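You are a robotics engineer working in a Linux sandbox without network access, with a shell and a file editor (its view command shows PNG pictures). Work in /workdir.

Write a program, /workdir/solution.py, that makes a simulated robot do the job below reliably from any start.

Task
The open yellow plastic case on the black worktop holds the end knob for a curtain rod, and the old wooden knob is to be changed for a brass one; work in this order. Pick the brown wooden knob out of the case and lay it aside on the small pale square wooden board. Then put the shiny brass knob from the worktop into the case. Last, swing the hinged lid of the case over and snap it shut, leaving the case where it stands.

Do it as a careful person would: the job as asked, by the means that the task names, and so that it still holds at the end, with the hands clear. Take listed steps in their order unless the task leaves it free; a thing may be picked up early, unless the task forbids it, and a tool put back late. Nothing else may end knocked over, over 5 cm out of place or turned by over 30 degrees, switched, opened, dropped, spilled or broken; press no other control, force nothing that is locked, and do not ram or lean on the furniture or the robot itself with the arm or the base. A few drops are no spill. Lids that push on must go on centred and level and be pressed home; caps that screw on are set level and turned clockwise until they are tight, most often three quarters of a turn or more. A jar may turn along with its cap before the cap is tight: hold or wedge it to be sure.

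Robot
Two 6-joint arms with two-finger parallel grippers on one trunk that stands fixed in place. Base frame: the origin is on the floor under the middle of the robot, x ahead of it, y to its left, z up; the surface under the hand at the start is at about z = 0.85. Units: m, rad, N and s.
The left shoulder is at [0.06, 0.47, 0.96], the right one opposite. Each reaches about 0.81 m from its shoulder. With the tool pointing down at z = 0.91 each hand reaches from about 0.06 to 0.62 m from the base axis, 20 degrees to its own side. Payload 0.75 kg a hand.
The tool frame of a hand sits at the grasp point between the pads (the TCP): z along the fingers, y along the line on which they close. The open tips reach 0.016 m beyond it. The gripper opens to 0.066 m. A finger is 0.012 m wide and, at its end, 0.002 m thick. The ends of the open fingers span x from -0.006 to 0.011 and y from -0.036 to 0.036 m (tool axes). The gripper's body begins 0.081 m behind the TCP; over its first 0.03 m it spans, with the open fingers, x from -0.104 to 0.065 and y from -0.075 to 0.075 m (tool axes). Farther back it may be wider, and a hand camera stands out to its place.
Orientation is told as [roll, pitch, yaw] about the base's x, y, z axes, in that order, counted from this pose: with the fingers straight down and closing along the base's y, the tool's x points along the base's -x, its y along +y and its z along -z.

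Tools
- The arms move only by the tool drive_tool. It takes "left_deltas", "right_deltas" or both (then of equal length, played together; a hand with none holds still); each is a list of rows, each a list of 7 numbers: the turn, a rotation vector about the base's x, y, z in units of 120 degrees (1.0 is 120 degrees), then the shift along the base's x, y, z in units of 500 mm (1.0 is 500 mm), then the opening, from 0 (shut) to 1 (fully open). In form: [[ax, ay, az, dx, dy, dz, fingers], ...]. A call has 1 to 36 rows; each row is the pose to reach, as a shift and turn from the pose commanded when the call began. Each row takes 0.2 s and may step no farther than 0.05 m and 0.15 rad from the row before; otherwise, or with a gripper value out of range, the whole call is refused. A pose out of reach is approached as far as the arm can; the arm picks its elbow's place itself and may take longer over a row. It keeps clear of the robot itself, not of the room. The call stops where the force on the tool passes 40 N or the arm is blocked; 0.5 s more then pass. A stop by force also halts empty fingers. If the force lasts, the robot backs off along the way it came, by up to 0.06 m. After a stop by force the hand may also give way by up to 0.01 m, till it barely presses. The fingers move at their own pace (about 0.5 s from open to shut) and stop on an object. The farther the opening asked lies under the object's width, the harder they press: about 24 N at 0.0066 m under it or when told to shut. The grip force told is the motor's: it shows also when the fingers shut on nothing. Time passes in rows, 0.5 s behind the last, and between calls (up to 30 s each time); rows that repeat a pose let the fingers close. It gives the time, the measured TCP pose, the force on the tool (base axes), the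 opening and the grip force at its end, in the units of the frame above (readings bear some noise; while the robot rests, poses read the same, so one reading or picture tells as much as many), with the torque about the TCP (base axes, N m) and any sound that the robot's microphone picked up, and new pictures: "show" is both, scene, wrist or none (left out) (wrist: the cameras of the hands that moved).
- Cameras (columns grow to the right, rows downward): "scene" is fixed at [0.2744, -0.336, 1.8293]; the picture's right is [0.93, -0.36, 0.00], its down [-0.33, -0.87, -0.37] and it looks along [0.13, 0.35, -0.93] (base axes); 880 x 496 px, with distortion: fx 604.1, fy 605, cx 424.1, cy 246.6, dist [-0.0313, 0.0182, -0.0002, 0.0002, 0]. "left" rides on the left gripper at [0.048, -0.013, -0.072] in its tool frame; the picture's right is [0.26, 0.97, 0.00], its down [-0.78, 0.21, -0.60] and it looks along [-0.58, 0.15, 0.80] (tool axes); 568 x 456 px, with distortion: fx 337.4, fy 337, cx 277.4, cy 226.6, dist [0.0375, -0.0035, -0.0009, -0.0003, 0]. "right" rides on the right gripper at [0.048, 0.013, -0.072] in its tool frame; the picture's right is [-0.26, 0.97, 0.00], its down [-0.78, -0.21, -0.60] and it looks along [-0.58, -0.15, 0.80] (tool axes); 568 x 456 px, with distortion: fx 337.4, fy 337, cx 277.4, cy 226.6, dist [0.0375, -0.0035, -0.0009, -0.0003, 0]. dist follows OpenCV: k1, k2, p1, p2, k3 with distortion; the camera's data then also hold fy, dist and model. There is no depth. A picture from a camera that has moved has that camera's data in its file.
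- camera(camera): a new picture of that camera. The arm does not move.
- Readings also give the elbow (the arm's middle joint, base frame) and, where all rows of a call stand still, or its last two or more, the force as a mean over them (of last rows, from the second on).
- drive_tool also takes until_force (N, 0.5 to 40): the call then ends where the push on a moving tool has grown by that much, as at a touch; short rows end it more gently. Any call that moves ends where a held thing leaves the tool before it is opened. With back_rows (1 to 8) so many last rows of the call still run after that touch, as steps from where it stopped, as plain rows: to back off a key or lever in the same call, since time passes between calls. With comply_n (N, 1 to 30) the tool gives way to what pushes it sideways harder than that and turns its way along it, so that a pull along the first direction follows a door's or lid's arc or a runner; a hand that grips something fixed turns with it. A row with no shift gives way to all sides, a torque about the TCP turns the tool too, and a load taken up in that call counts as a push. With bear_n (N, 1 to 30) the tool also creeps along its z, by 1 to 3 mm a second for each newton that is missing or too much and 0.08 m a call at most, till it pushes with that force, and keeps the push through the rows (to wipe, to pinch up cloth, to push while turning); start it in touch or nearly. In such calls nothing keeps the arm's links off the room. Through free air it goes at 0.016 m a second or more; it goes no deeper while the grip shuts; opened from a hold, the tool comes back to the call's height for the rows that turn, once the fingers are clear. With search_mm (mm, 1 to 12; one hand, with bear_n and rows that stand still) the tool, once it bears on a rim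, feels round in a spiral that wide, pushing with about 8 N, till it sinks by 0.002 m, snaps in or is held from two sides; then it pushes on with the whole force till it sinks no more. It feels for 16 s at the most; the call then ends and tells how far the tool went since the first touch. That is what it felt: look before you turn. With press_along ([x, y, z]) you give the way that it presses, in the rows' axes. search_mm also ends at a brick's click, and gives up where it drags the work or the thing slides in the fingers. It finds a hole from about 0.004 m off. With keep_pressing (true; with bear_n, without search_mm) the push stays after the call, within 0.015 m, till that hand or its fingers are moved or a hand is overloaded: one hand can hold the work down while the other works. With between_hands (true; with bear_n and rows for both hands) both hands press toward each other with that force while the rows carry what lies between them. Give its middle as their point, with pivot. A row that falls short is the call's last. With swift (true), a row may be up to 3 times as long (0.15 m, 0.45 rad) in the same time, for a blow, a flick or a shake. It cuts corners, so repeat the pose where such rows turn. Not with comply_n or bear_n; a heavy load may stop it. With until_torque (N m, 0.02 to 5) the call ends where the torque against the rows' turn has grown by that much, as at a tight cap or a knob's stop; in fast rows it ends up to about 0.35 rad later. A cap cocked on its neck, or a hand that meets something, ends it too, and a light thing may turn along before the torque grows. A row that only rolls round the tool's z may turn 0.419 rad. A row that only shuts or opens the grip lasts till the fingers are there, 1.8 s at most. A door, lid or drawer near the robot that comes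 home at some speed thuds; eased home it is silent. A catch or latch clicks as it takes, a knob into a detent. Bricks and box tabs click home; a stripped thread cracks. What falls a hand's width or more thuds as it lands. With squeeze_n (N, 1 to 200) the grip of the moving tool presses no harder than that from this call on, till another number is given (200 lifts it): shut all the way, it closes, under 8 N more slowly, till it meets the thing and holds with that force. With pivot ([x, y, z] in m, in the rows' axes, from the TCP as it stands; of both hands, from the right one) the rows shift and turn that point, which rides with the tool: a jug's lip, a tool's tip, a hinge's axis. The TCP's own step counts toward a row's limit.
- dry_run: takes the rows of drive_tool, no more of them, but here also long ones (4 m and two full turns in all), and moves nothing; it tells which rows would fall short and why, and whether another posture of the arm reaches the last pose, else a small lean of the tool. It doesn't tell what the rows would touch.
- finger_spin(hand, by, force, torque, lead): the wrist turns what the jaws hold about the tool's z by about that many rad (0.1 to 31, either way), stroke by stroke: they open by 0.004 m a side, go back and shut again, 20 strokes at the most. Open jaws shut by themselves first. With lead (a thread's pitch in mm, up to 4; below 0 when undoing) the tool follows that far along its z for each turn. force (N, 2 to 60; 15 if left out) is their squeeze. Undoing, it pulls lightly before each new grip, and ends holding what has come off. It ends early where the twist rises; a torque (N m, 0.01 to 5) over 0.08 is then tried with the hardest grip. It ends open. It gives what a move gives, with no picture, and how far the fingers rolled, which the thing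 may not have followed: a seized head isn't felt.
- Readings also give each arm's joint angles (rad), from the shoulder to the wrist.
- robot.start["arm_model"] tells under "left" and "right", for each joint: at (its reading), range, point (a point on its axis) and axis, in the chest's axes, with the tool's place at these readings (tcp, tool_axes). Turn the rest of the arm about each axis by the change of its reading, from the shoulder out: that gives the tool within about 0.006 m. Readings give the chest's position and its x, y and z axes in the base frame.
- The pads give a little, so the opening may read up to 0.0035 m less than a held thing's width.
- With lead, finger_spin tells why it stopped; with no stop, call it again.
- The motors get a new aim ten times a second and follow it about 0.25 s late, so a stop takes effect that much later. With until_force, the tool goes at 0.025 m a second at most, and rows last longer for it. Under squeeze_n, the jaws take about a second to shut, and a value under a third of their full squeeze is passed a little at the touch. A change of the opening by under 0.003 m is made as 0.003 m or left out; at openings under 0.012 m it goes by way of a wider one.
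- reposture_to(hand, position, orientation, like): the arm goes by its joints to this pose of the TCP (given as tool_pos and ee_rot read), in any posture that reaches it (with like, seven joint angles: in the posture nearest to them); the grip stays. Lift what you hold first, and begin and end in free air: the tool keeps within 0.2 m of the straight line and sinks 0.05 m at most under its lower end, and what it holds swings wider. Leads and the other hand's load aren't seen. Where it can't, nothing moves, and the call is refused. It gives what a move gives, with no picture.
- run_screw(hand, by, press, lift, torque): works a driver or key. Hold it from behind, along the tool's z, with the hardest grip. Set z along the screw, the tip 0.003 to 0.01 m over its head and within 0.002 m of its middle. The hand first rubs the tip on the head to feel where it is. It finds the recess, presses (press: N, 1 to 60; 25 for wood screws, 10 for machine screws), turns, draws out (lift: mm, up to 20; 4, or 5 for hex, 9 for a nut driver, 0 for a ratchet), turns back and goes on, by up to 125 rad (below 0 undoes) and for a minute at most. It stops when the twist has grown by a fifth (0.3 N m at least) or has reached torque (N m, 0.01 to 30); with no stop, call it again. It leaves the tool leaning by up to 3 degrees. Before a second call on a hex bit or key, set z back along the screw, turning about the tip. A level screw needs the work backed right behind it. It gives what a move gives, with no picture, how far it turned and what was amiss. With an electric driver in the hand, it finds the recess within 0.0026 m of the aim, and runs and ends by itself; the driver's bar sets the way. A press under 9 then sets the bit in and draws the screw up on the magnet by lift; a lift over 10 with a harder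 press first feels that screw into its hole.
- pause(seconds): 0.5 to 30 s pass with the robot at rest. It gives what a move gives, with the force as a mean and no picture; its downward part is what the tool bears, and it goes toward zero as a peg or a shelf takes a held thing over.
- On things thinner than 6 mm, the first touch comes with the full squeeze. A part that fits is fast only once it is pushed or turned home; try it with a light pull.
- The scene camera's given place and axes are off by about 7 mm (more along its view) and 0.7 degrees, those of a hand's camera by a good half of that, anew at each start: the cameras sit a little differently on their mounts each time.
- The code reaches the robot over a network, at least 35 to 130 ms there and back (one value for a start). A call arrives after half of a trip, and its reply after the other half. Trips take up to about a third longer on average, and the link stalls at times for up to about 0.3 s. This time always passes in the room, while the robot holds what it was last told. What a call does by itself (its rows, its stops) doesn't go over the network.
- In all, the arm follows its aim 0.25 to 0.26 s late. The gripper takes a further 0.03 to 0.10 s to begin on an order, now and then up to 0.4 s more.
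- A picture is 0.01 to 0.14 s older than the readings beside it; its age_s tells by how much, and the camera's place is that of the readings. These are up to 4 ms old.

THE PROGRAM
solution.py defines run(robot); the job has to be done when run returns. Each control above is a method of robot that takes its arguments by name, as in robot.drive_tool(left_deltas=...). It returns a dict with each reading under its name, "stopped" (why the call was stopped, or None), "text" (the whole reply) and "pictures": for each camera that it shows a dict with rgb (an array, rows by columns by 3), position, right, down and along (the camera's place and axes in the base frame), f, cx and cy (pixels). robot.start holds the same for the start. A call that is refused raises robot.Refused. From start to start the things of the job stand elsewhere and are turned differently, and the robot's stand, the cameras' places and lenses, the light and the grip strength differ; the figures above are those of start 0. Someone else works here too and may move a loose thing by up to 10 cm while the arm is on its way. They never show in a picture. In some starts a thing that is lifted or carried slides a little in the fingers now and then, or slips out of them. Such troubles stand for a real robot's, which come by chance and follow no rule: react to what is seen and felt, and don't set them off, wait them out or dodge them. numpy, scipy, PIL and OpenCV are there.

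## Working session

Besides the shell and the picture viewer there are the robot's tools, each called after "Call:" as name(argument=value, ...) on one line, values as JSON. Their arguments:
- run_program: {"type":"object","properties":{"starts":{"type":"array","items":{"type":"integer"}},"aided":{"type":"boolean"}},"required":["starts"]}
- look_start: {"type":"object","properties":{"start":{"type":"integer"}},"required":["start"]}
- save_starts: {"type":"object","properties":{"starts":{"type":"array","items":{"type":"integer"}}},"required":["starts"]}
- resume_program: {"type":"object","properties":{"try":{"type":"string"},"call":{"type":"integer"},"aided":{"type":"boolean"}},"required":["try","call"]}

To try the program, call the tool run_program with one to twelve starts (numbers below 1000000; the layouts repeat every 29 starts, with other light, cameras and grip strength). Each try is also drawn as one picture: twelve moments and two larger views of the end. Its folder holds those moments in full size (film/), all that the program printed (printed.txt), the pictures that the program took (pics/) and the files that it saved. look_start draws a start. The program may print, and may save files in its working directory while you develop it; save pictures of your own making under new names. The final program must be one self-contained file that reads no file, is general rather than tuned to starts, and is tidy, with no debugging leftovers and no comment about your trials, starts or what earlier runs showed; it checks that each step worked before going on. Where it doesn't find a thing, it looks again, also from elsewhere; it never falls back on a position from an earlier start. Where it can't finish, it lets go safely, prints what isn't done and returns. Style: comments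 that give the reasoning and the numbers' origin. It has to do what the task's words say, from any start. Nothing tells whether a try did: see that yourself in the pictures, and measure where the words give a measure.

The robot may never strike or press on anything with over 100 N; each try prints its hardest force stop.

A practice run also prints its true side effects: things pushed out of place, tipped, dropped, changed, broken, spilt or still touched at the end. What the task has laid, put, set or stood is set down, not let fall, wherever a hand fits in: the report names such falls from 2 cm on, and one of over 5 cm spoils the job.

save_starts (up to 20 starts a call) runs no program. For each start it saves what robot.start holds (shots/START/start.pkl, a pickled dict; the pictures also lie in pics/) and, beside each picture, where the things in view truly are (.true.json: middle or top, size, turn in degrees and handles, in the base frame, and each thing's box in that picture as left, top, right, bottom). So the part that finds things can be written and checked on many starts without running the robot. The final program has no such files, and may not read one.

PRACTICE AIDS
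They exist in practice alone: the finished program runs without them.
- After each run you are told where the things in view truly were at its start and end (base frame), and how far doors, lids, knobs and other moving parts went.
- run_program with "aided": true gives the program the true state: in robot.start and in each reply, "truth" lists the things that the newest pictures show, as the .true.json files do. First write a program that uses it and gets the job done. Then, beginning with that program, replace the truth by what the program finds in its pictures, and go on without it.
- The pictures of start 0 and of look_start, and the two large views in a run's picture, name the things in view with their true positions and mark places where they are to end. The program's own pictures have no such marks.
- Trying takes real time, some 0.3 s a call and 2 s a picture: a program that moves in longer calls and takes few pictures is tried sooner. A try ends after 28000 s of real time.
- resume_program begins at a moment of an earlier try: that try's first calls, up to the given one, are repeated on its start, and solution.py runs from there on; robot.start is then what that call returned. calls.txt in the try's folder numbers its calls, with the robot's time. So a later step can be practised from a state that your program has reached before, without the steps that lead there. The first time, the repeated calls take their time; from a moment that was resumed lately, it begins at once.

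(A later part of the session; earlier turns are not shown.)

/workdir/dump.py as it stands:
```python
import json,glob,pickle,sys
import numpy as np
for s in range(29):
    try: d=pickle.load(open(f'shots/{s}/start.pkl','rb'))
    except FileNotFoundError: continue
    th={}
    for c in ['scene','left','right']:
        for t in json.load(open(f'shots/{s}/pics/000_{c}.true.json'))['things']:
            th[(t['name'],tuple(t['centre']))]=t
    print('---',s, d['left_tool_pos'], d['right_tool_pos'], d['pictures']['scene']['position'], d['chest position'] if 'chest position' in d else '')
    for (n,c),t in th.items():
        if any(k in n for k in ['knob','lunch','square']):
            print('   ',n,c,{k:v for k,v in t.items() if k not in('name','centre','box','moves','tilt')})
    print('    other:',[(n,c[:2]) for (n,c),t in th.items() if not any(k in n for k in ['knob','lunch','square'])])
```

```bash
cd /workdir; python3 dump.py | sed -n '/--- 20/,$p' | grep -v other; cat > mont.py <<'E'
import pickle,sys,numpy as np,cv2
cam=sys.argv[1]; ids=[int(a) for a in sys.argv[3:]]
ims=[]
for s in ids:
    d=pickle.load(open(f'shots/{s}/start.pkl','rb'))
    im=d['pictures'][cam]['rgb'][:,:,::-1].copy()
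    cv2.putText(im,str(s),(5,20),0,0.7,(0,255,255),2)
    ims.append(im)
n=2 if cam=='scene' else 3
while len(ims)%n: ims.append(ims[0]*0)
cv2.imwrite(sys.argv[2],np.vstack([np.hstack(ims[i:i+n]) for i in range(0,len(ims),n)]))
E
python3 mont.py scene /tmp/m1.png 0 1 2 3 4 5;python3 mont.py scene /tmp/m2.png 6 7 8 9 15 17
```

```text
--- 20 [0.2701, 0.1073, 1.1376] [0.2951, -0.1962, 1.1379] [ 0.6759 -0.4931  2.1468] [0.0001, 0.0, 0.9599]
    cabinet knob (0.5, -0.05, 0.868) {'size': [0.03, 0.029, 0.028], 'yaw': -90.0, 'foot_top_z': [0.854, 0.882]}
    ash test square (0.487, -0.287, 0.856) {'size': [0.13, 0.13, 0.012], 'yaw': 121.0, 'foot_top_z': [0.85, 0.862]}
    cabinet knob (0.428, 0.184, 0.864) {'size': [0.03, 0.029, 0.028], 'yaw': 173.0, 'foot_top_z': [0.85, 0.878]}
    lunch box (0.5, -0.05, 0.871) {'size': [0.21, 0.138, 0.043], 'yaw': 0.0, 'foot_top_z': [0.85, 0.893]}
    lunch box lid (0.5, 0.062, 0.96) {'handles': [[0.5, 0.064, 1.031]], 'axis': [-1.0, 0.0, 0.0], 'pivot': [0.5, 0.021, 0.894], 'now': 105.0, 'shut_open': [0.0, 105.0]}
--- 21 [0.2606, 0.1282, 1.1372] [0.2617, -0.1251, 1.1374] [ 0.5233 -0.0061  1.8435] [0.0001, -0.0001, 0.96]
    cabinet knob (0.55, 0.0, 0.868) {'size': [0.03, 0.029, 0.028], 'yaw': -90.0, 'foot_top_z': [0.854, 0.882]}
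    ash test square (0.479, -0.245, 0.856) {'size': [0.13, 0.13, 0.012], 'yaw': -101.0, 'foot_top_z': [0.85, 0.862]}
    cabinet knob (0.344, 0.151, 0.864) {'size': [0.03, 0.029, 0.028], 'yaw': 78.0, 'foot_top_z': [0.85, 0.878]}
    lunch box (0.55, 0.0, 0.871) {'size': [0.21, 0.138, 0.043], 'yaw': 0.0, 'foot_top_z': [0.85, 0.893]}
    lunch box lid (0.55, 0.112, 0.96) {'handles': [[0.55, 0.114, 1.031]], 'axis': [-1.0, 0.0, 0.0], 'pivot': [0.55, 0.071, 0.894], 'now': 105.0, 'shut_open': [0.0, 105.0]}
--- 22 [0.26, 0.1292, 1.1379] [0.2719, -0.1014, 1.1367] [ 0.5128 -0.0401  1.8102] [0.0002, 0.0001, 0.96]
    cabinet knob (0.5, 0.05, 0.868) {'size': [0.03, 0.029, 0.028], 'yaw': -90.0, 'foot_top_z': [0.854, 0.882]}
    ash test square (0.319, -0.118, 0.856) {'size': [0.13, 0.13, 0.012], 'yaw': -67.0, 'foot_top_z': [0.85, 0.862]}
    cabinet knob (0.335, 0.222, 0.864) {'size': [0.03, 0.029, 0.028], 'yaw': -50.0, 'foot_top_z': [0.85, 0.878]}
    lunch box (0.5, 0.05, 0.871) {'size': [0.21, 0.138, 0.043], 'yaw': 0.0, 'foot_top_z': [0.85, 0.893]}
    lunch box lid (0.5, 0.162, 0.96) {'handles': [[0.5, 0.164, 1.031]], 'axis': [-1.0, 0.0, 0.0], 'pivot': [0.5, 0.121, 0.894], 'now': 105.0, 'shut_open': [0.0, 105.0]}
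--- 23 [0.28, 0.0773, 1.1368] [0.2721, -0.1005, 1.137] [ 0.5469 -0.2829  1.8003] [-0.0001, 0.0002, 0.9602]
    cabinet knob (0.5, 0.0, 0.868) {'size': [0.03, 0.029, 0.028], 'yaw': -90.0, 'foot_top_z': [0.854, 0.882]}
    ash test square (0.322, -0.24, 0.856) {'size': [0.13, 0.13, 0.012], 'yaw': 101.0, 'foot_top_z': [0.85, 0.862]}
    cabinet knob (0.32, 0.094, 0.864) {'size': [0.03, 0.029, 0.028], 'yaw': -17.0, 'foot_top_z': [0.85, 0.878]}
    lunch box (0.5, 0.0, 0.871) {'size': [0.21, 0.138, 0.043], 'yaw': 0.0, 'foot_top_z': [0.85, 0.893]}
    lunch box lid (0.5, 0.112, 0.96) {'handles': [[0.5, 0.114, 1.031]], 'axis': [-1.0, 0.0, 0.0], 'pivot': [0.5, 0.071, 0.894], 'now': 105.0, 'shut_open': [0.0, 105.0]}
--- 24 [0.2753, 0.0922, 1.1371] [0.2945, -0.1968, 1.1384] [ 0.379  -0.2056  1.8506] [0.0, 0.0001, 0.9601]
    cabinet knob (0.5, -0.05, 0.868) {'size': [0.03, 0.029, 0.028], 'yaw': -90.0, 'foot_top_z': [0.854, 0.882]}
    ash test square (0.405, -0.246, 0.856) {'size': [0.13, 0.13, 0.012], 'yaw': -163.0, 'foot_top_z': [0.85, 0.862]}
    cabinet knob (0.294, 0.182, 0.864) {'size': [0.03, 0.029, 0.028], 'yaw': 41.0, 'foot_top_z': [0.85, 0.878]}
    lunch box (0.5, -0.05, 0.871) {'size': [0.21, 0.138, 0.043], 'yaw': 0.0, 'foot_top_z': [0.85, 0.893]}
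    lunch box lid (0.5, 0.062, 0.96) {'handles': [[0.5, 0.064, 1.031]], 'axis': [-1.0, 0.0, 0.0], 'pivot': [0.5, 0.021, 0.894], 'now': 105.0, 'shut_open': [0.0, 105.0]}
--- 25 [0.3026, 0.1838, 1.1372] [0.2755, -0.0923, 1.137] [ 0.5578 -0.1425  1.827 ] [0.0001, 0.0, 0.9599]
    cabinet knob (0.5, 0.05, 0.868) {'size': [0.03, 0.029, 0.028], 'yaw': -90.0, 'foot_top_z': [0.854, 0.882]}
    ash test square (0.308, -0.197, 0.856) {'size': [0.13, 0.13, 0.012], 'yaw': 39.0, 'foot_top_z': [0.85, 0.862]}
    cabinet knob (0.313, 0.271, 0.864) {'size': [0.03, 0.029, 0.028], 'yaw': -75.0, 'foot_top_z': [0.85, 0.878]}
    lunch box (0.5, 0.05, 0.871) {'size': [0.21, 0.138, 0.043], 'yaw': 0.0, 'foot_top_z': [0.85, 0.893]}
    lunch box lid (0.5, 0.162, 0.96) {'handles': [[0.5, 0.164, 1.031]], 'axis': [-1.0, 0.0, 0.0], 'pivot': [0.5, 0.121, 0.894], 'now': 105.0, 'shut_open': [0.0, 105.0]}
--- 26 [0.2701, 0.1076, 1.1377] [0.3115, -0.1686, 1.1379] [ 0.6243 -0.2282  1.8187] [0.0, 0.0001, 0.9599]
    cabinet knob (0.5, -0.05, 0.868) {'size': [0.03, 0.029, 0.028], 'yaw': -90.0, 'foot_top_z': [0.854, 0.882]}
    ash test square (0.352, -0.321, 0.856) {'size': [0.13, 0.13, 0.012], 'yaw': 76.0, 'foot_top_z': [0.85, 0.862]}
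    cabinet knob (0.375, 0.161, 0.864) {'size': [0.03, 0.029, 0.028], 'yaw': -85.0, 'foot_top_z': [0.85, 0.878]}
    lunch box (0.5, -0.05, 0.871) {'size': [0.21, 0.138, 0.043], 'yaw': 0.0, 'foot_top_z': [0.85, 0.893]}
    lunch box lid (0.5, 0.062, 0.96) {'handles': [[0.5, 0.064, 1.031]], 'axis': [-1.0, 0.0, 0.0], 'pivot': [0.5, 0.021, 0.894], 'now': 105.0, 'shut_open': [0.0, 105.0]}
--- 27 [0.2747, 0.0939, 1.1371] [0.2731, -0.0978, 1.1378] [ 0.6789 -0.0321  1.8488] [0.0001, -0.0, 0.96]
    cabinet knob (0.5, 0.0, 0.868) {'size': [0.03, 0.029, 0.028], 'yaw': -90.0, 'foot_top_z': [0.854, 0.882]}
    ash test square (0.356, -0.353, 0.856) {'size': [0.13, 0.13, 0.012], 'yaw': 18.0, 'foot_top_z': [0.85, 0.862]}
    cabinet knob (0.405, 0.22, 0.864) {'size': [0.03, 0.029, 0.028], 'yaw': -53.0, 'foot_top_z': [0.85, 0.878]}
    lunch box (0.5, 0.0, 0.871) {'size': [0.21, 0.138, 0.043], 'yaw': 0.0, 'foot_top_z': [0.85, 0.893]}
    lunch box lid (0.5, 0.112, 0.96) {'handles': [[0.5, 0.114, 1.031]], 'axis': [-1.0, 0.0, 0.0], 'pivot': [0.5, 0.071, 0.894], 'now': 105.0, 'shut_open': [0.0, 105.0]}
--- 28 [0.2578, 0.134, 1.1373] [0.2649, -0.1189, 1.1373] [ 0.2932 -0.0971  1.8451] [0.0001, 0.0, 0.96]
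    cabinet knob (0.55, 0.05, 0.868) {'size': [0.03, 0.029, 0.028], 'yaw': -90.0, 'foot_top_z': [0.854, 0.882]}
    ash test square (0.391, -0.21, 0.856) {'size': [0.13, 0.13, 0.012], 'yaw': -78.0, 'foot_top_z': [0.85, 0.862]}
    cabinet knob (0.462, 0.154, 0.864) {'size': [0.03, 0.029, 0.028], 'yaw': 107.0, 'foot_top_z': [0.85, 0.878]}
    lunch box (0.55, 0.05, 0.871) {'size': [0.21, 0.138, 0.043], 'yaw': 0.0, 'foot_top_z': [0.85, 0.893]}
    lunch box lid (0.55, 0.162, 0.96) {'handles': [[0.55, 0.164, 1.031]], 'axis': [-1.0, 0.0, 0.0], 'pivot': [0.55, 0.121, 0.894], 'now': 105.0, 'shut_open': [0.0, 105.0]}
```

View /tmp/m1.png

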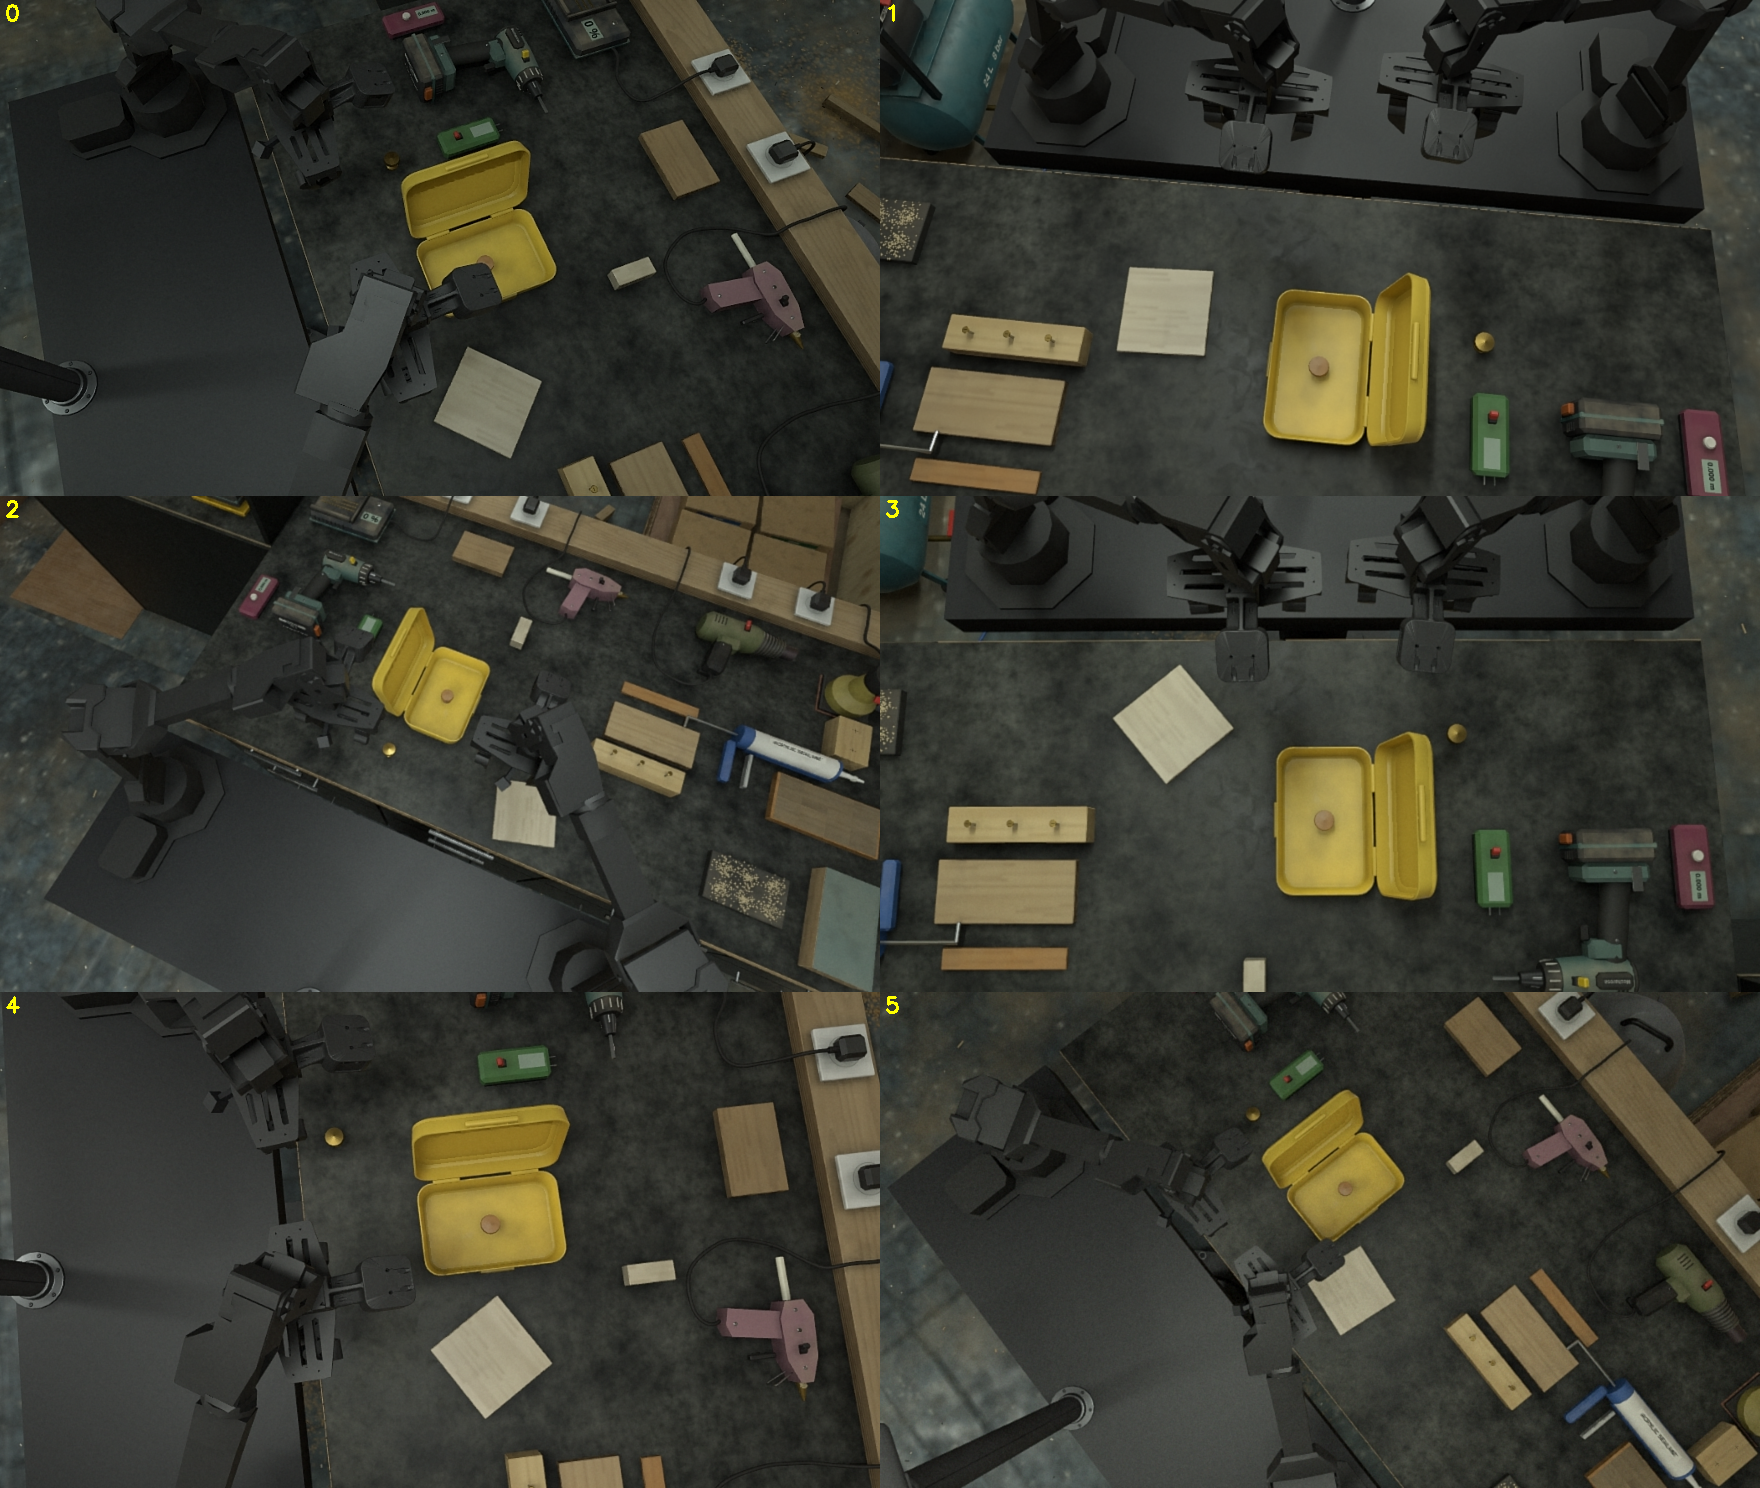

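View /tmp/m2.png

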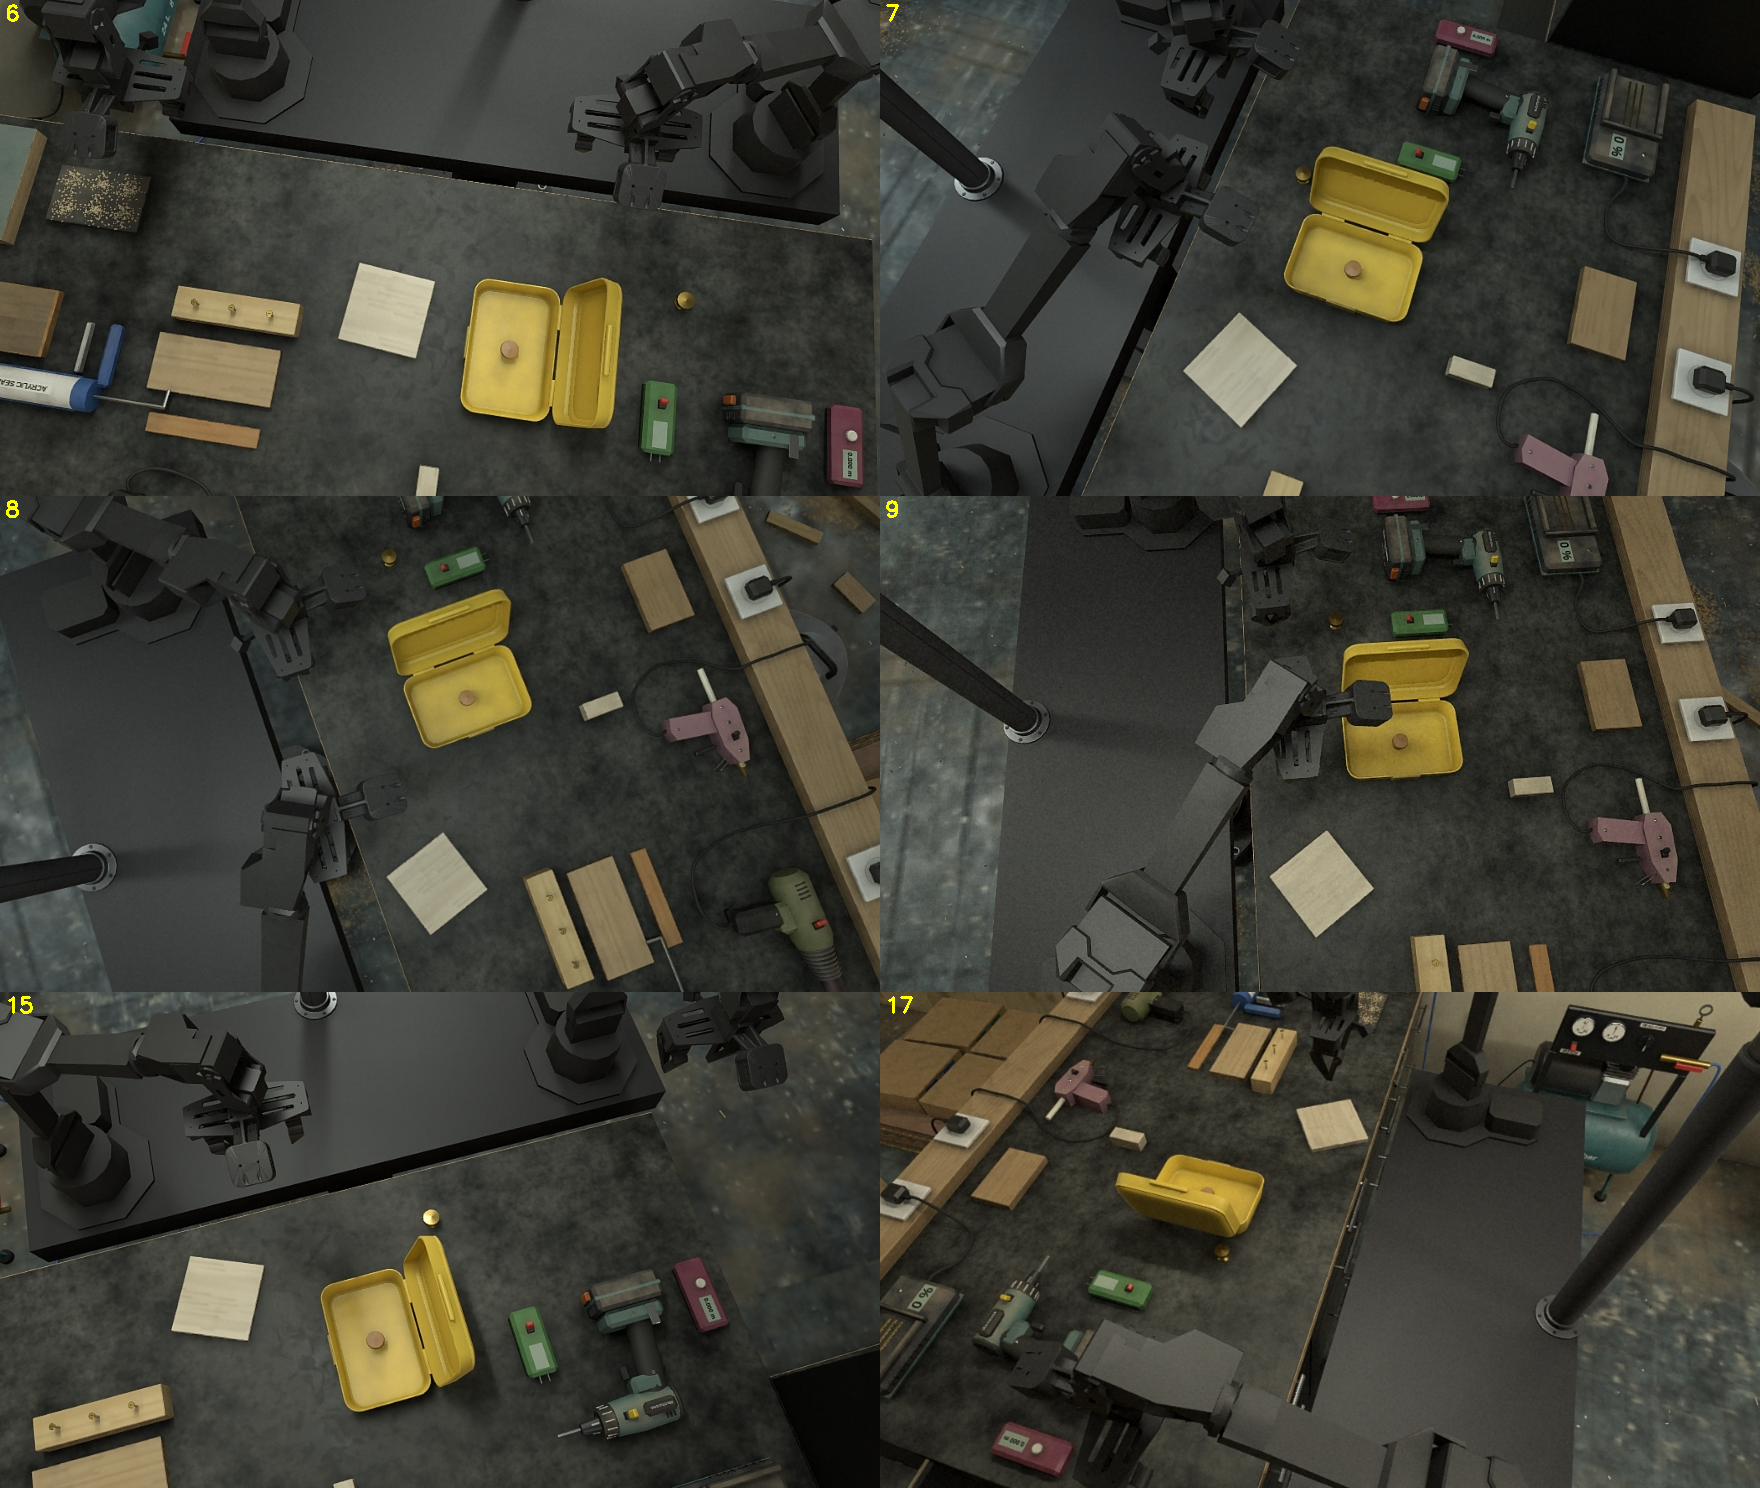

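```bash
cd /workdir; cat > truth.py <<'E'
import json,pickle,numpy as np
def truth(s):
    th={}
    for c in ['scene','left','right']:
        for t in json.load(open(f'/workdir/shots/{s}/pics/000_{c}.true.json'))['things']:
            th[(t['name'],tuple(t['centre']))]=t
    o={}
    for (n,c),t in th.items():
        if n=='cabinet knob': o['wood' if c[2]>0.866 else 'brass']=np.array(c)
        if n=='lunch box': o['case']=np.array(c); o['yaw']=t['yaw']
        if n=='ash test square': o['board']=np.array(c); o['byaw']=t['yaw']
    return o
if __name__=='__main__':
    L=np.array([.06,.47]);R=np.array([.06,-.47])
    for s in range(40):
        o=truth(s); c=o['case'][:2]; b=o['brass'][:2]
        d=pickle.load(open(f'shots/{s}/start.pkl','rb'))
        print(s,c,o['yaw'],'brass',b,'rel end/pivot',np.round([b[0]-c[0]+.105,b[1]-c[1]-.071],3),'R-case %.3f L-case %.3f L-brass %.3f R-brass %.3f R-board %.3f'%tuple(np.linalg.norm(x) for x in(c-R,c-L,b-L,b-R,o['board'][:2]-R)),d['pictures']['scene']['position'].round(2),d['pictures']['scene']['f'],d['pictures']['left']['f'])
E
python3 truth.py; python3 mont.py left /tmp/m1.png 17 28 14 7 1 9
```

```text
0 [ 0.5  -0.05] 0.0 brass [0.42  0.196] rel end/pivot [0.025 0.175] R-case 0.608 L-case 0.681 L-brass 0.452 R-brass 0.757 R-board 0.417 [ 0.27 -0.34  1.83] 604.1 337.4
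1 [0.5 0. ] 0.0 brass [0.442 0.235] rel end/pivot [0.047 0.164] R-case 0.644 L-case 0.644 L-brass 0.448 R-brass 0.802 R-board 0.443 [0.69 0.   1.82] 659.8 337.4
2 [0.5 0. ] 0.0 brass [0.331 0.069] rel end/pivot [-0.064 -0.002] R-case 0.644 L-case 0.644 L-brass 0.484 R-brass 0.603 R-board 0.338 [ 0.09 -0.11  1.82] 451.5 337.4
3 [0.5 0. ] 0.0 brass [0.373 0.199] rel end/pivot [-0.022  0.128] R-case 0.644 L-case 0.644 L-brass 0.414 R-brass 0.739 R-board 0.381 [ 0.55 -0.04  1.84] 659.8 337.4
4 [0.5 0. ] 0.0 brass [0.281 0.161] rel end/pivot [-0.114  0.09 ] R-case 0.644 L-case 0.644 L-brass 0.380 R-brass 0.669 R-board 0.500 [ 0.38 -0.11  1.85] 659.8 337.4
5 [0.5 0. ] 0.0 brass [0.45  0.235] rel end/pivot [0.055 0.164] R-case 0.644 L-case 0.644 L-brass 0.455 R-brass 0.806 R-board 0.444 [ 0.32 -0.1   2.19] 659.8 337.4
6 [0.5  0.05] 0.0 brass [0.379 0.325] rel end/pivot [-0.016  0.204] R-case 0.681 L-case 0.608 L-brass 0.350 R-brass 0.857 R-board 0.513 [ 0.63 -0.07  1.94] 659.8 337.4
7 [0.5  0.05] 0.0 brass [0.363 0.191] rel end/pivot [-0.032  0.07 ] R-case 0.681 L-case 0.608 L-brass 0.412 R-brass 0.727 R-board 0.442 [ 0.51 -0.26  1.78] 566.5 337.4
8 [0.55 0.05] 0.0 brass [0.509 0.355] rel end/pivot [0.064 0.234] R-case 0.714 L-case 0.645 L-brass 0.463 R-brass 0.939 R-board 0.392 [ 0.4  -0.11  1.91] 578.4 337.4
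9 [ 0.5 -0.1] 0.0 brass [0.404 0.158] rel end/pivot [0.009 0.187] R-case 0.575 L-case 0.720 L-brass 0.464 R-brass 0.716 R-board 0.305 [ 0.3  -0.38  1.85] 557.1 337.4
10 [0.5 0. ] 0.0 brass [0.314 0.215] rel end/pivot [-0.081  0.144] R-case 0.644 L-case 0.644 L-brass 0.360 R-brass 0.731 R-board 0.407 [0.63 0.   1.81] 659.8 337.4
11 [0.5 0. ] 0.0 brass [0.311 0.277] rel end/pivot [-0.084  0.206] R-case 0.644 L-case 0.644 L-brass 0.317 R-brass 0.788 R-board 0.326 [ 0.54 -0.01  1.89] 659.8 337.4
12 [ 0.5  -0.05] 0.0 brass [0.466 0.247] rel end/pivot [0.071 0.226] R-case 0.608 L-case 0.681 L-brass 0.463 R-brass 0.824 R-board 0.316 [ 0.46 -0.37  1.88] 520.3 337.4
13 [0.5 0. ] 0.0 brass [0.469 0.246] rel end/pivot [0.074 0.175] R-case 0.644 L-case 0.644 L-brass 0.466 R-brass 0.825 R-board 0.469 [ 0.65 -0.15  1.84] 608.8 337.4
14 [0.5 0. ] 0.0 brass [0.374 0.101] rel end/pivot [-0.021  0.03 ] R-case 0.644 L-case 0.644 L-brass 0.485 R-brass 0.652 R-board 0.305 [ 0.51 -0.1   1.86] 659.8 337.4
15 [ 0.5  -0.05] 0.0 brass [0.321 0.094] rel end/pivot [-0.074  0.073] R-case 0.608 L-case 0.681 L-brass 0.458 R-brass 0.621 R-board 0.350 [ 0.7  -0.03  1.91] 659.8 337.4
16 [0.5 0. ] 0.0 brass [0.433 0.219] rel end/pivot [0.038 0.148] R-case 0.644 L-case 0.644 L-brass 0.450 R-brass 0.783 R-board 0.348 [ 0.47 -0.09  1.84] 659.8 337.4
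17 [ 0.5  -0.05] 0.0 brass [0.421 0.068] rel end/pivot [0.026 0.047] R-case 0.608 L-case 0.681 L-brass 0.540 R-brass 0.648 R-board 0.293 [0.1  0.59 1.78] 571.8 337.4
18 [0.55 0.  ] 0.0 brass [0.364 0.281] rel end/pivot [-0.081  0.21 ] R-case 0.679 L-case 0.679 L-brass 0.358 R-brass 0.810 R-board 0.388 [ 0.54 -0.23  1.82] 633.1 337.4
19 [0.5 0. ] 0.0 brass [0.309 0.221] rel end/pivot [-0.086  0.15 ] R-case 0.644 L-case 0.644 L-brass 0.352 R-brass 0.734 R-board 0.336 [ 0.38 -0.29  1.89] 505.8 337.4
20 [ 0.5  -0.05] 0.0 brass [0.428 0.184] rel end/pivot [0.033 0.163] R-case 0.608 L-case 0.681 L-brass 0.466 R-brass 0.750 R-board 0.465 [ 0.68 -0.49  2.15] 659.8 337.4
21 [0.55 0.  ] 0.0 brass [0.344 0.151] rel end/pivot [-0.101  0.08 ] R-case 0.679 L-case 0.679 L-brass 0.427 R-brass 0.683 R-board 0.476 [ 0.52 -0.01  1.84] 639.0 337.4
22 [0.5  0.05] 0.0 brass [0.335 0.222] rel end/pivot [-0.06   0.101] R-case 0.681 L-case 0.608 L-brass 0.370 R-brass 0.745 R-board 0.437 [ 0.51 -0.04  1.81] 652.1 337.4
23 [0.5 0. ] 0.0 brass [0.32  0.094] rel end/pivot [-0.075  0.023] R-case 0.644 L-case 0.644 L-brass 0.457 R-brass 0.621 R-board 0.349 [ 0.55 -0.28  1.8 ] 659.8 337.4
24 [ 0.5  -0.05] 0.0 brass [0.294 0.182] rel end/pivot [-0.101  0.161] R-case 0.608 L-case 0.681 L-brass 0.371 R-brass 0.693 R-board 0.411 [ 0.38 -0.21  1.85] 646.9 337.4
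25 [0.5  0.05] 0.0 brass [0.313 0.271] rel end/pivot [-0.082  0.15 ] R-case 0.681 L-case 0.608 L-brass 0.322 R-brass 0.783 R-board 0.369 [ 0.56 -0.14  1.83] 640.1 337.4
26 [ 0.5  -0.05] 0.0 brass [0.375 0.161] rel end/pivot [-0.02  0.14] R-case 0.608 L-case 0.681 L-brass 0.441 R-brass 0.705 R-board 0.328 [ 0.62 -0.23  1.82] 659.8 337.4
27 [0.5 0. ] 0.0 brass [0.405 0.22 ] rel end/pivot [0.01  0.149] R-case 0.644 L-case 0.644 L-brass 0.426 R-brass 0.771 R-board 0.318 [ 0.68 -0.03  1.85] 607.1 337.4
28 [0.55 0.05] 0.0 brass [0.462 0.154] rel end/pivot [0.017 0.033] R-case 0.714 L-case 0.645 L-brass 0.511 R-brass 0.742 R-board 0.421 [ 0.29 -0.1   1.85] 460.0 337.4
29 [ 0.5  -0.05] 0.0 brass [0.42  0.196] rel end/pivot [0.025 0.175] R-case 0.608 L-case 0.681 L-brass 0.452 R-brass 0.757 R-board 0.417 [ 0.55 -0.32  1.83] 532.0 337.4
30 [0.5 0. ] 0.0 brass [0.442 0.235] rel end/pivot [0.047 0.164] R-case 0.644 L-case 0.644 L-brass 0.448 R-brass 0.802 R-board 0.443 [ 0.76 -0.01  2.16] 659.8 337.4
31 [0.5 0. ] 0.0 brass [0.331 0.069] rel end/pivot [-0.064 -0.002] R-case 0.644 L-case 0.644 L-brass 0.484 R-brass 0.603 R-board 0.338 [ 0.68 -0.3   2.13] 659.8 337.4
32 [0.5 0. ] 0.0 brass [0.373 0.199] rel end/pivot [-0.022  0.128] R-case 0.644 L-case 0.644 L-brass 0.414 R-brass 0.739 R-board 0.381 [ 0.31 -0.34  1.81] 538.1 337.4
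33 [0.5 0. ] 0.0 brass [0.281 0.161] rel end/pivot [-0.114  0.09 ] R-case 0.644 L-case 0.644 L-brass 0.380 R-brass 0.669 R-board 0.500 [ 0.52 -0.19  2.19] 659.8 337.4
34 [0.5 0. ] 0.0 brass [0.45  0.235] rel end/pivot [0.055 0.164] R-case 0.644 L-case 0.644 L-brass 0.455 R-brass 0.806 R-board 0.444 [0.66 0.01 1.79] 659.8 337.4
35 [0.5  0.05] 0.0 brass [0.379 0.325] rel end/pivot [-0.016  0.204] R-case 0.681 L-case 0.608 L-brass 0.350 R-brass 0.857 R-board 0.513 [0.64 0.01 1.93] 659.8 337.4
36 [0.5  0.05] 0.0 brass [0.363 0.191] rel end/pivot [-0.032  0.07 ] R-case 0.681 L-case 0.608 L-brass 0.412 R-brass 0.727 R-board 0.442 [ 0.35 -0.17  1.82] 591.3 337.4
37 [0.55 0.05] 0.0 brass [0.509 0.355] rel end/pivot [0.064 0.234] R-case 0.714 L-case 0.645 L-brass 0.463 R-brass 0.939 R-board 0.392 [0.67 0.   1.88] 652.8 337.4
38 [ 0.5 -0.1] 0.0 brass [0.404 0.158] rel end/pivot [0.009 0.187] R-case 0.575 L-case 0.720 L-brass 0.464 R-brass 0.716 R-board 0.305 [ 0.27 -0.27  1.87] 545.5 337.4
39 [0.5 0. ] 0.0 brass [0.314 0.215] rel end/pivot [-0.081  0.144] R-case 0.644 L-case 0.644 L-brass 0.360 R-brass 0.731 R-board 0.407 [ 0.42 -0.16  1.84] 650.3 337.4
```

View /tmp/m1.png

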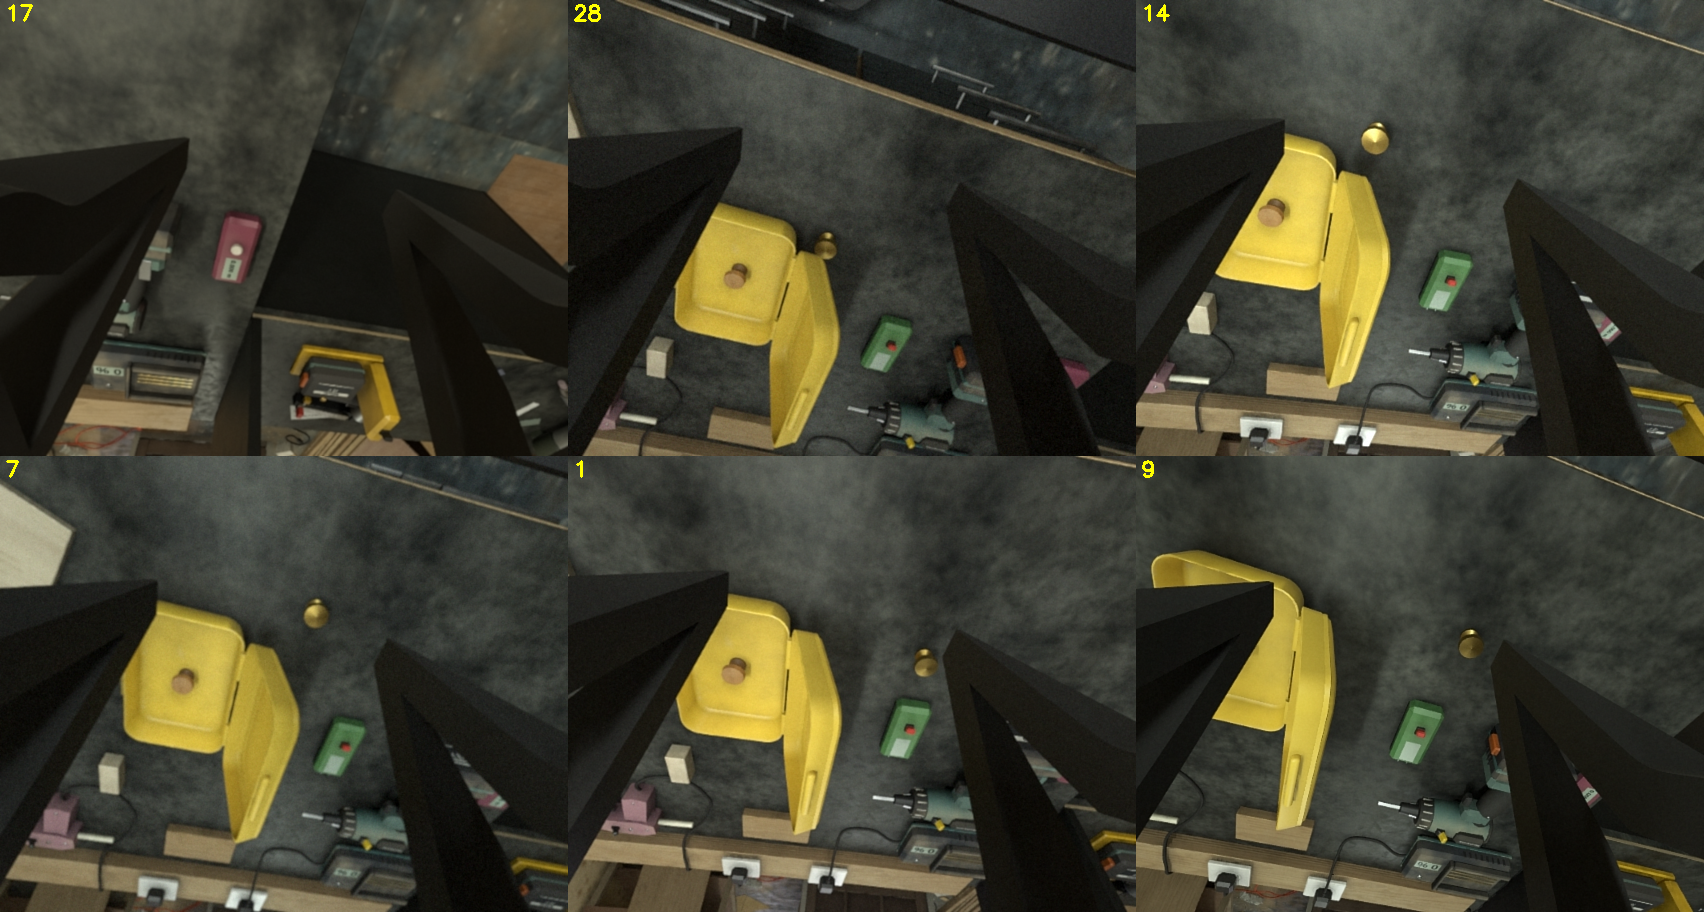

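```bash
mkdir -p /workdir/dev; cd /workdir; cat > dev/base.py <<'E'
import numpy as np, pickle, cv2, time
from scipy.spatial.transform import Rotation as Rot
R0=np.diag([-1.,1,-1])
def rpy(a): return Rot.from_euler('xyz',a).as_matrix()@R0
def ori(az,tilt,roll=0):
    # fingers point toward azimuth az, tilt from straight down (degrees)
    return Rot.from_euler('ZY',[az,-tilt],degrees=True).as_matrix()@R0@Rot.from_euler('z',roll,degrees=True).as_matrix()
class X:
    def __init__(s,robot):
        s.r=robot; s.last=robot.start; s.log=[]
        s.cmd={h:s.pose(h) for h in('left','right')}; s.g={'left':1.,'right':1.}
        s.log.append(('start',robot.start,dict(s.cmd)))
    def pose(s,h): return np.array(s.last[h+'_tool_pos']),rpy(s.last[h+'_ee_rot'])
    def rows(s,h,p,R,g,n):
        p0,Q=s.cmd[h]; v=Rot.from_matrix(R@Q.T).as_rotvec()
        return [[*(v*(i+1)/n/np.radians(120)),*((p-p0)*(i+1)/n/.5),g] for i in range(n)]
    def go(s,tag,show='none',step=.04,hold=1,**kw):
        tg={h:kw.pop(h) for h in('left','right') if h in kw}
        n=1
        for h,t in tg.items():
            p0,Q=s.cmd[h]
            n=max(n,int(np.ceil(np.linalg.norm(np.array(t[0])-p0)/step)),int(np.ceil(Rot.from_matrix(t[1]@Q.T).magnitude()/.12)))
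        a={}
        for h,t in tg.items():
            if len(t)>2: s.g[h]=t[2]
            r=s.rows(h,np.array(t[0]),t[1],s.g[h],n); a[h+'_deltas']=r+[r[-1]]*hold
        o=s.r.drive_tool(show=show,**a,**kw); s.last=o
        for h,t in tg.items():
            s.cmd[h]=(np.array(t[0],float),t[1]) if not o['stopped'] else s.pose(h)
            p,R=s.pose(h)
            print(tag,h,'t',o['time'],'err',(p-t[0]).round(4),np.degrees(Rot.from_matrix(R@t[1].T).as_rotvec()).round(1),'F',o[h+'_force'],'w',o[h+'_width'],o[h+'_gripper_force'],'q',o[h+'_joint angles'],o['stopped'])
        s.log.append((tag,o,dict(s.cmd)))
        return o
    def cam(s,tag,c):
        o=s.r.camera(camera=c); s.log.append((tag,o,dict(s.cmd))); return o
    def save(s): pickle.dump(s.log,open('log.pkl','wb'))
def things(o):
    t={}
    for x in o.get('truth',[]) if isinstance(o.get('truth'),list) else o['truth']['things']:
        n=x['name']
        if n=='cabinet knob': n='wood' if x['centre'][2]>.866 else 'brass'
        t[n]=x
    return t
E
cat > dev/e1.py <<'E'
def run(robot):
    x=X(robot)
    try:
        print(robot.start['truth'])
        T=things(robot.start); c=np.array(T['lunch box']['centre']); b=np.array(T['brass']['centre'])
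        o=x.go('away',show='both',left=([.25,.40,1.12],ori(0,0)),right=([.25,-.40,1.12],ori(0,0)))
        print(o['text'])
        print(robot.dry_run(right_deltas=[[0,0,0,.9,.8,-.4,1]]))
        for az,tl,d in[(40,0,.2),(40,20,.16),(40,35,.12),(20,30,.12),(60,30,.12),(40,30,.07),(40,30,.045)]:
            R=ori(az,tl); p=np.array([c[0],c[1],.872])-R[:,2]*d
            if tl==0: p[:2]-=[.08,.08]
            x.go(f'R{az}_{tl}_{d}',show='wrist',right=(p,R))
        R=ori(40,30)
        x.go('up',right=(np.array([c[0],c[1],.872])-R[:,2]*.15,R))
        x.go('Rlow',show='wrist',right=([c[0]-.04,c[1]-.17,.92],ori(70,45)))
        x.go('up',right=([c[0]-.08,c[1]-.2,1.0],ori(50,25)))
        x.go('Rboard',show='wrist',right=([.38,-.28,.98],ori(20,10)))
        for az,tl,d in[(-30,0,.2),(-30,20,.14),(-30,20,.06),(-10,45,.08),(-10,45,.04),(-10,45,.13)]:
            R=ori(az,tl); p=b-R[:,2]*d
            x.go(f'L{az}_{tl}_{d}',show='wrist',left=(p,R))
        x.go('Lup',left=([.3,.2,1.05],ori(-20,20)))
        x.go('Lend',show='wrist',left=([.30,.05,.95],ori(-10,40)))
        x.go('Lup',left=([.3,.22,1.08],ori(-20,20)))
        # the left camera looks at the right gripper, which turns before it
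        x.go('Lside',left=([.33,.12,1.06],ori(-80,50)),right=([.36,-.15,1.0],ori(0,0)))
        for az,tl,g in[(0,0,1),(45,0,1),(90,0,1),(90,0,0),(0,0,0),(-60,0,1)]:
            x.go(f'G{az}_{g}',right=([.36,-.15,1.0],ori(az,tl),g),hold=3)
            x.cam(f'G{az}_{g}','left')
        x.go('flat',show='scene',right=([.45,-.25,1.1],ori(30,80),1))
        x.go('shut',show='both',right=([.45,-.25,1.1],ori(30,80,90),0))
    finally: x.save()
E
cat dev/base.py dev/e1.py > solution.py
```

```text
(no output)
```

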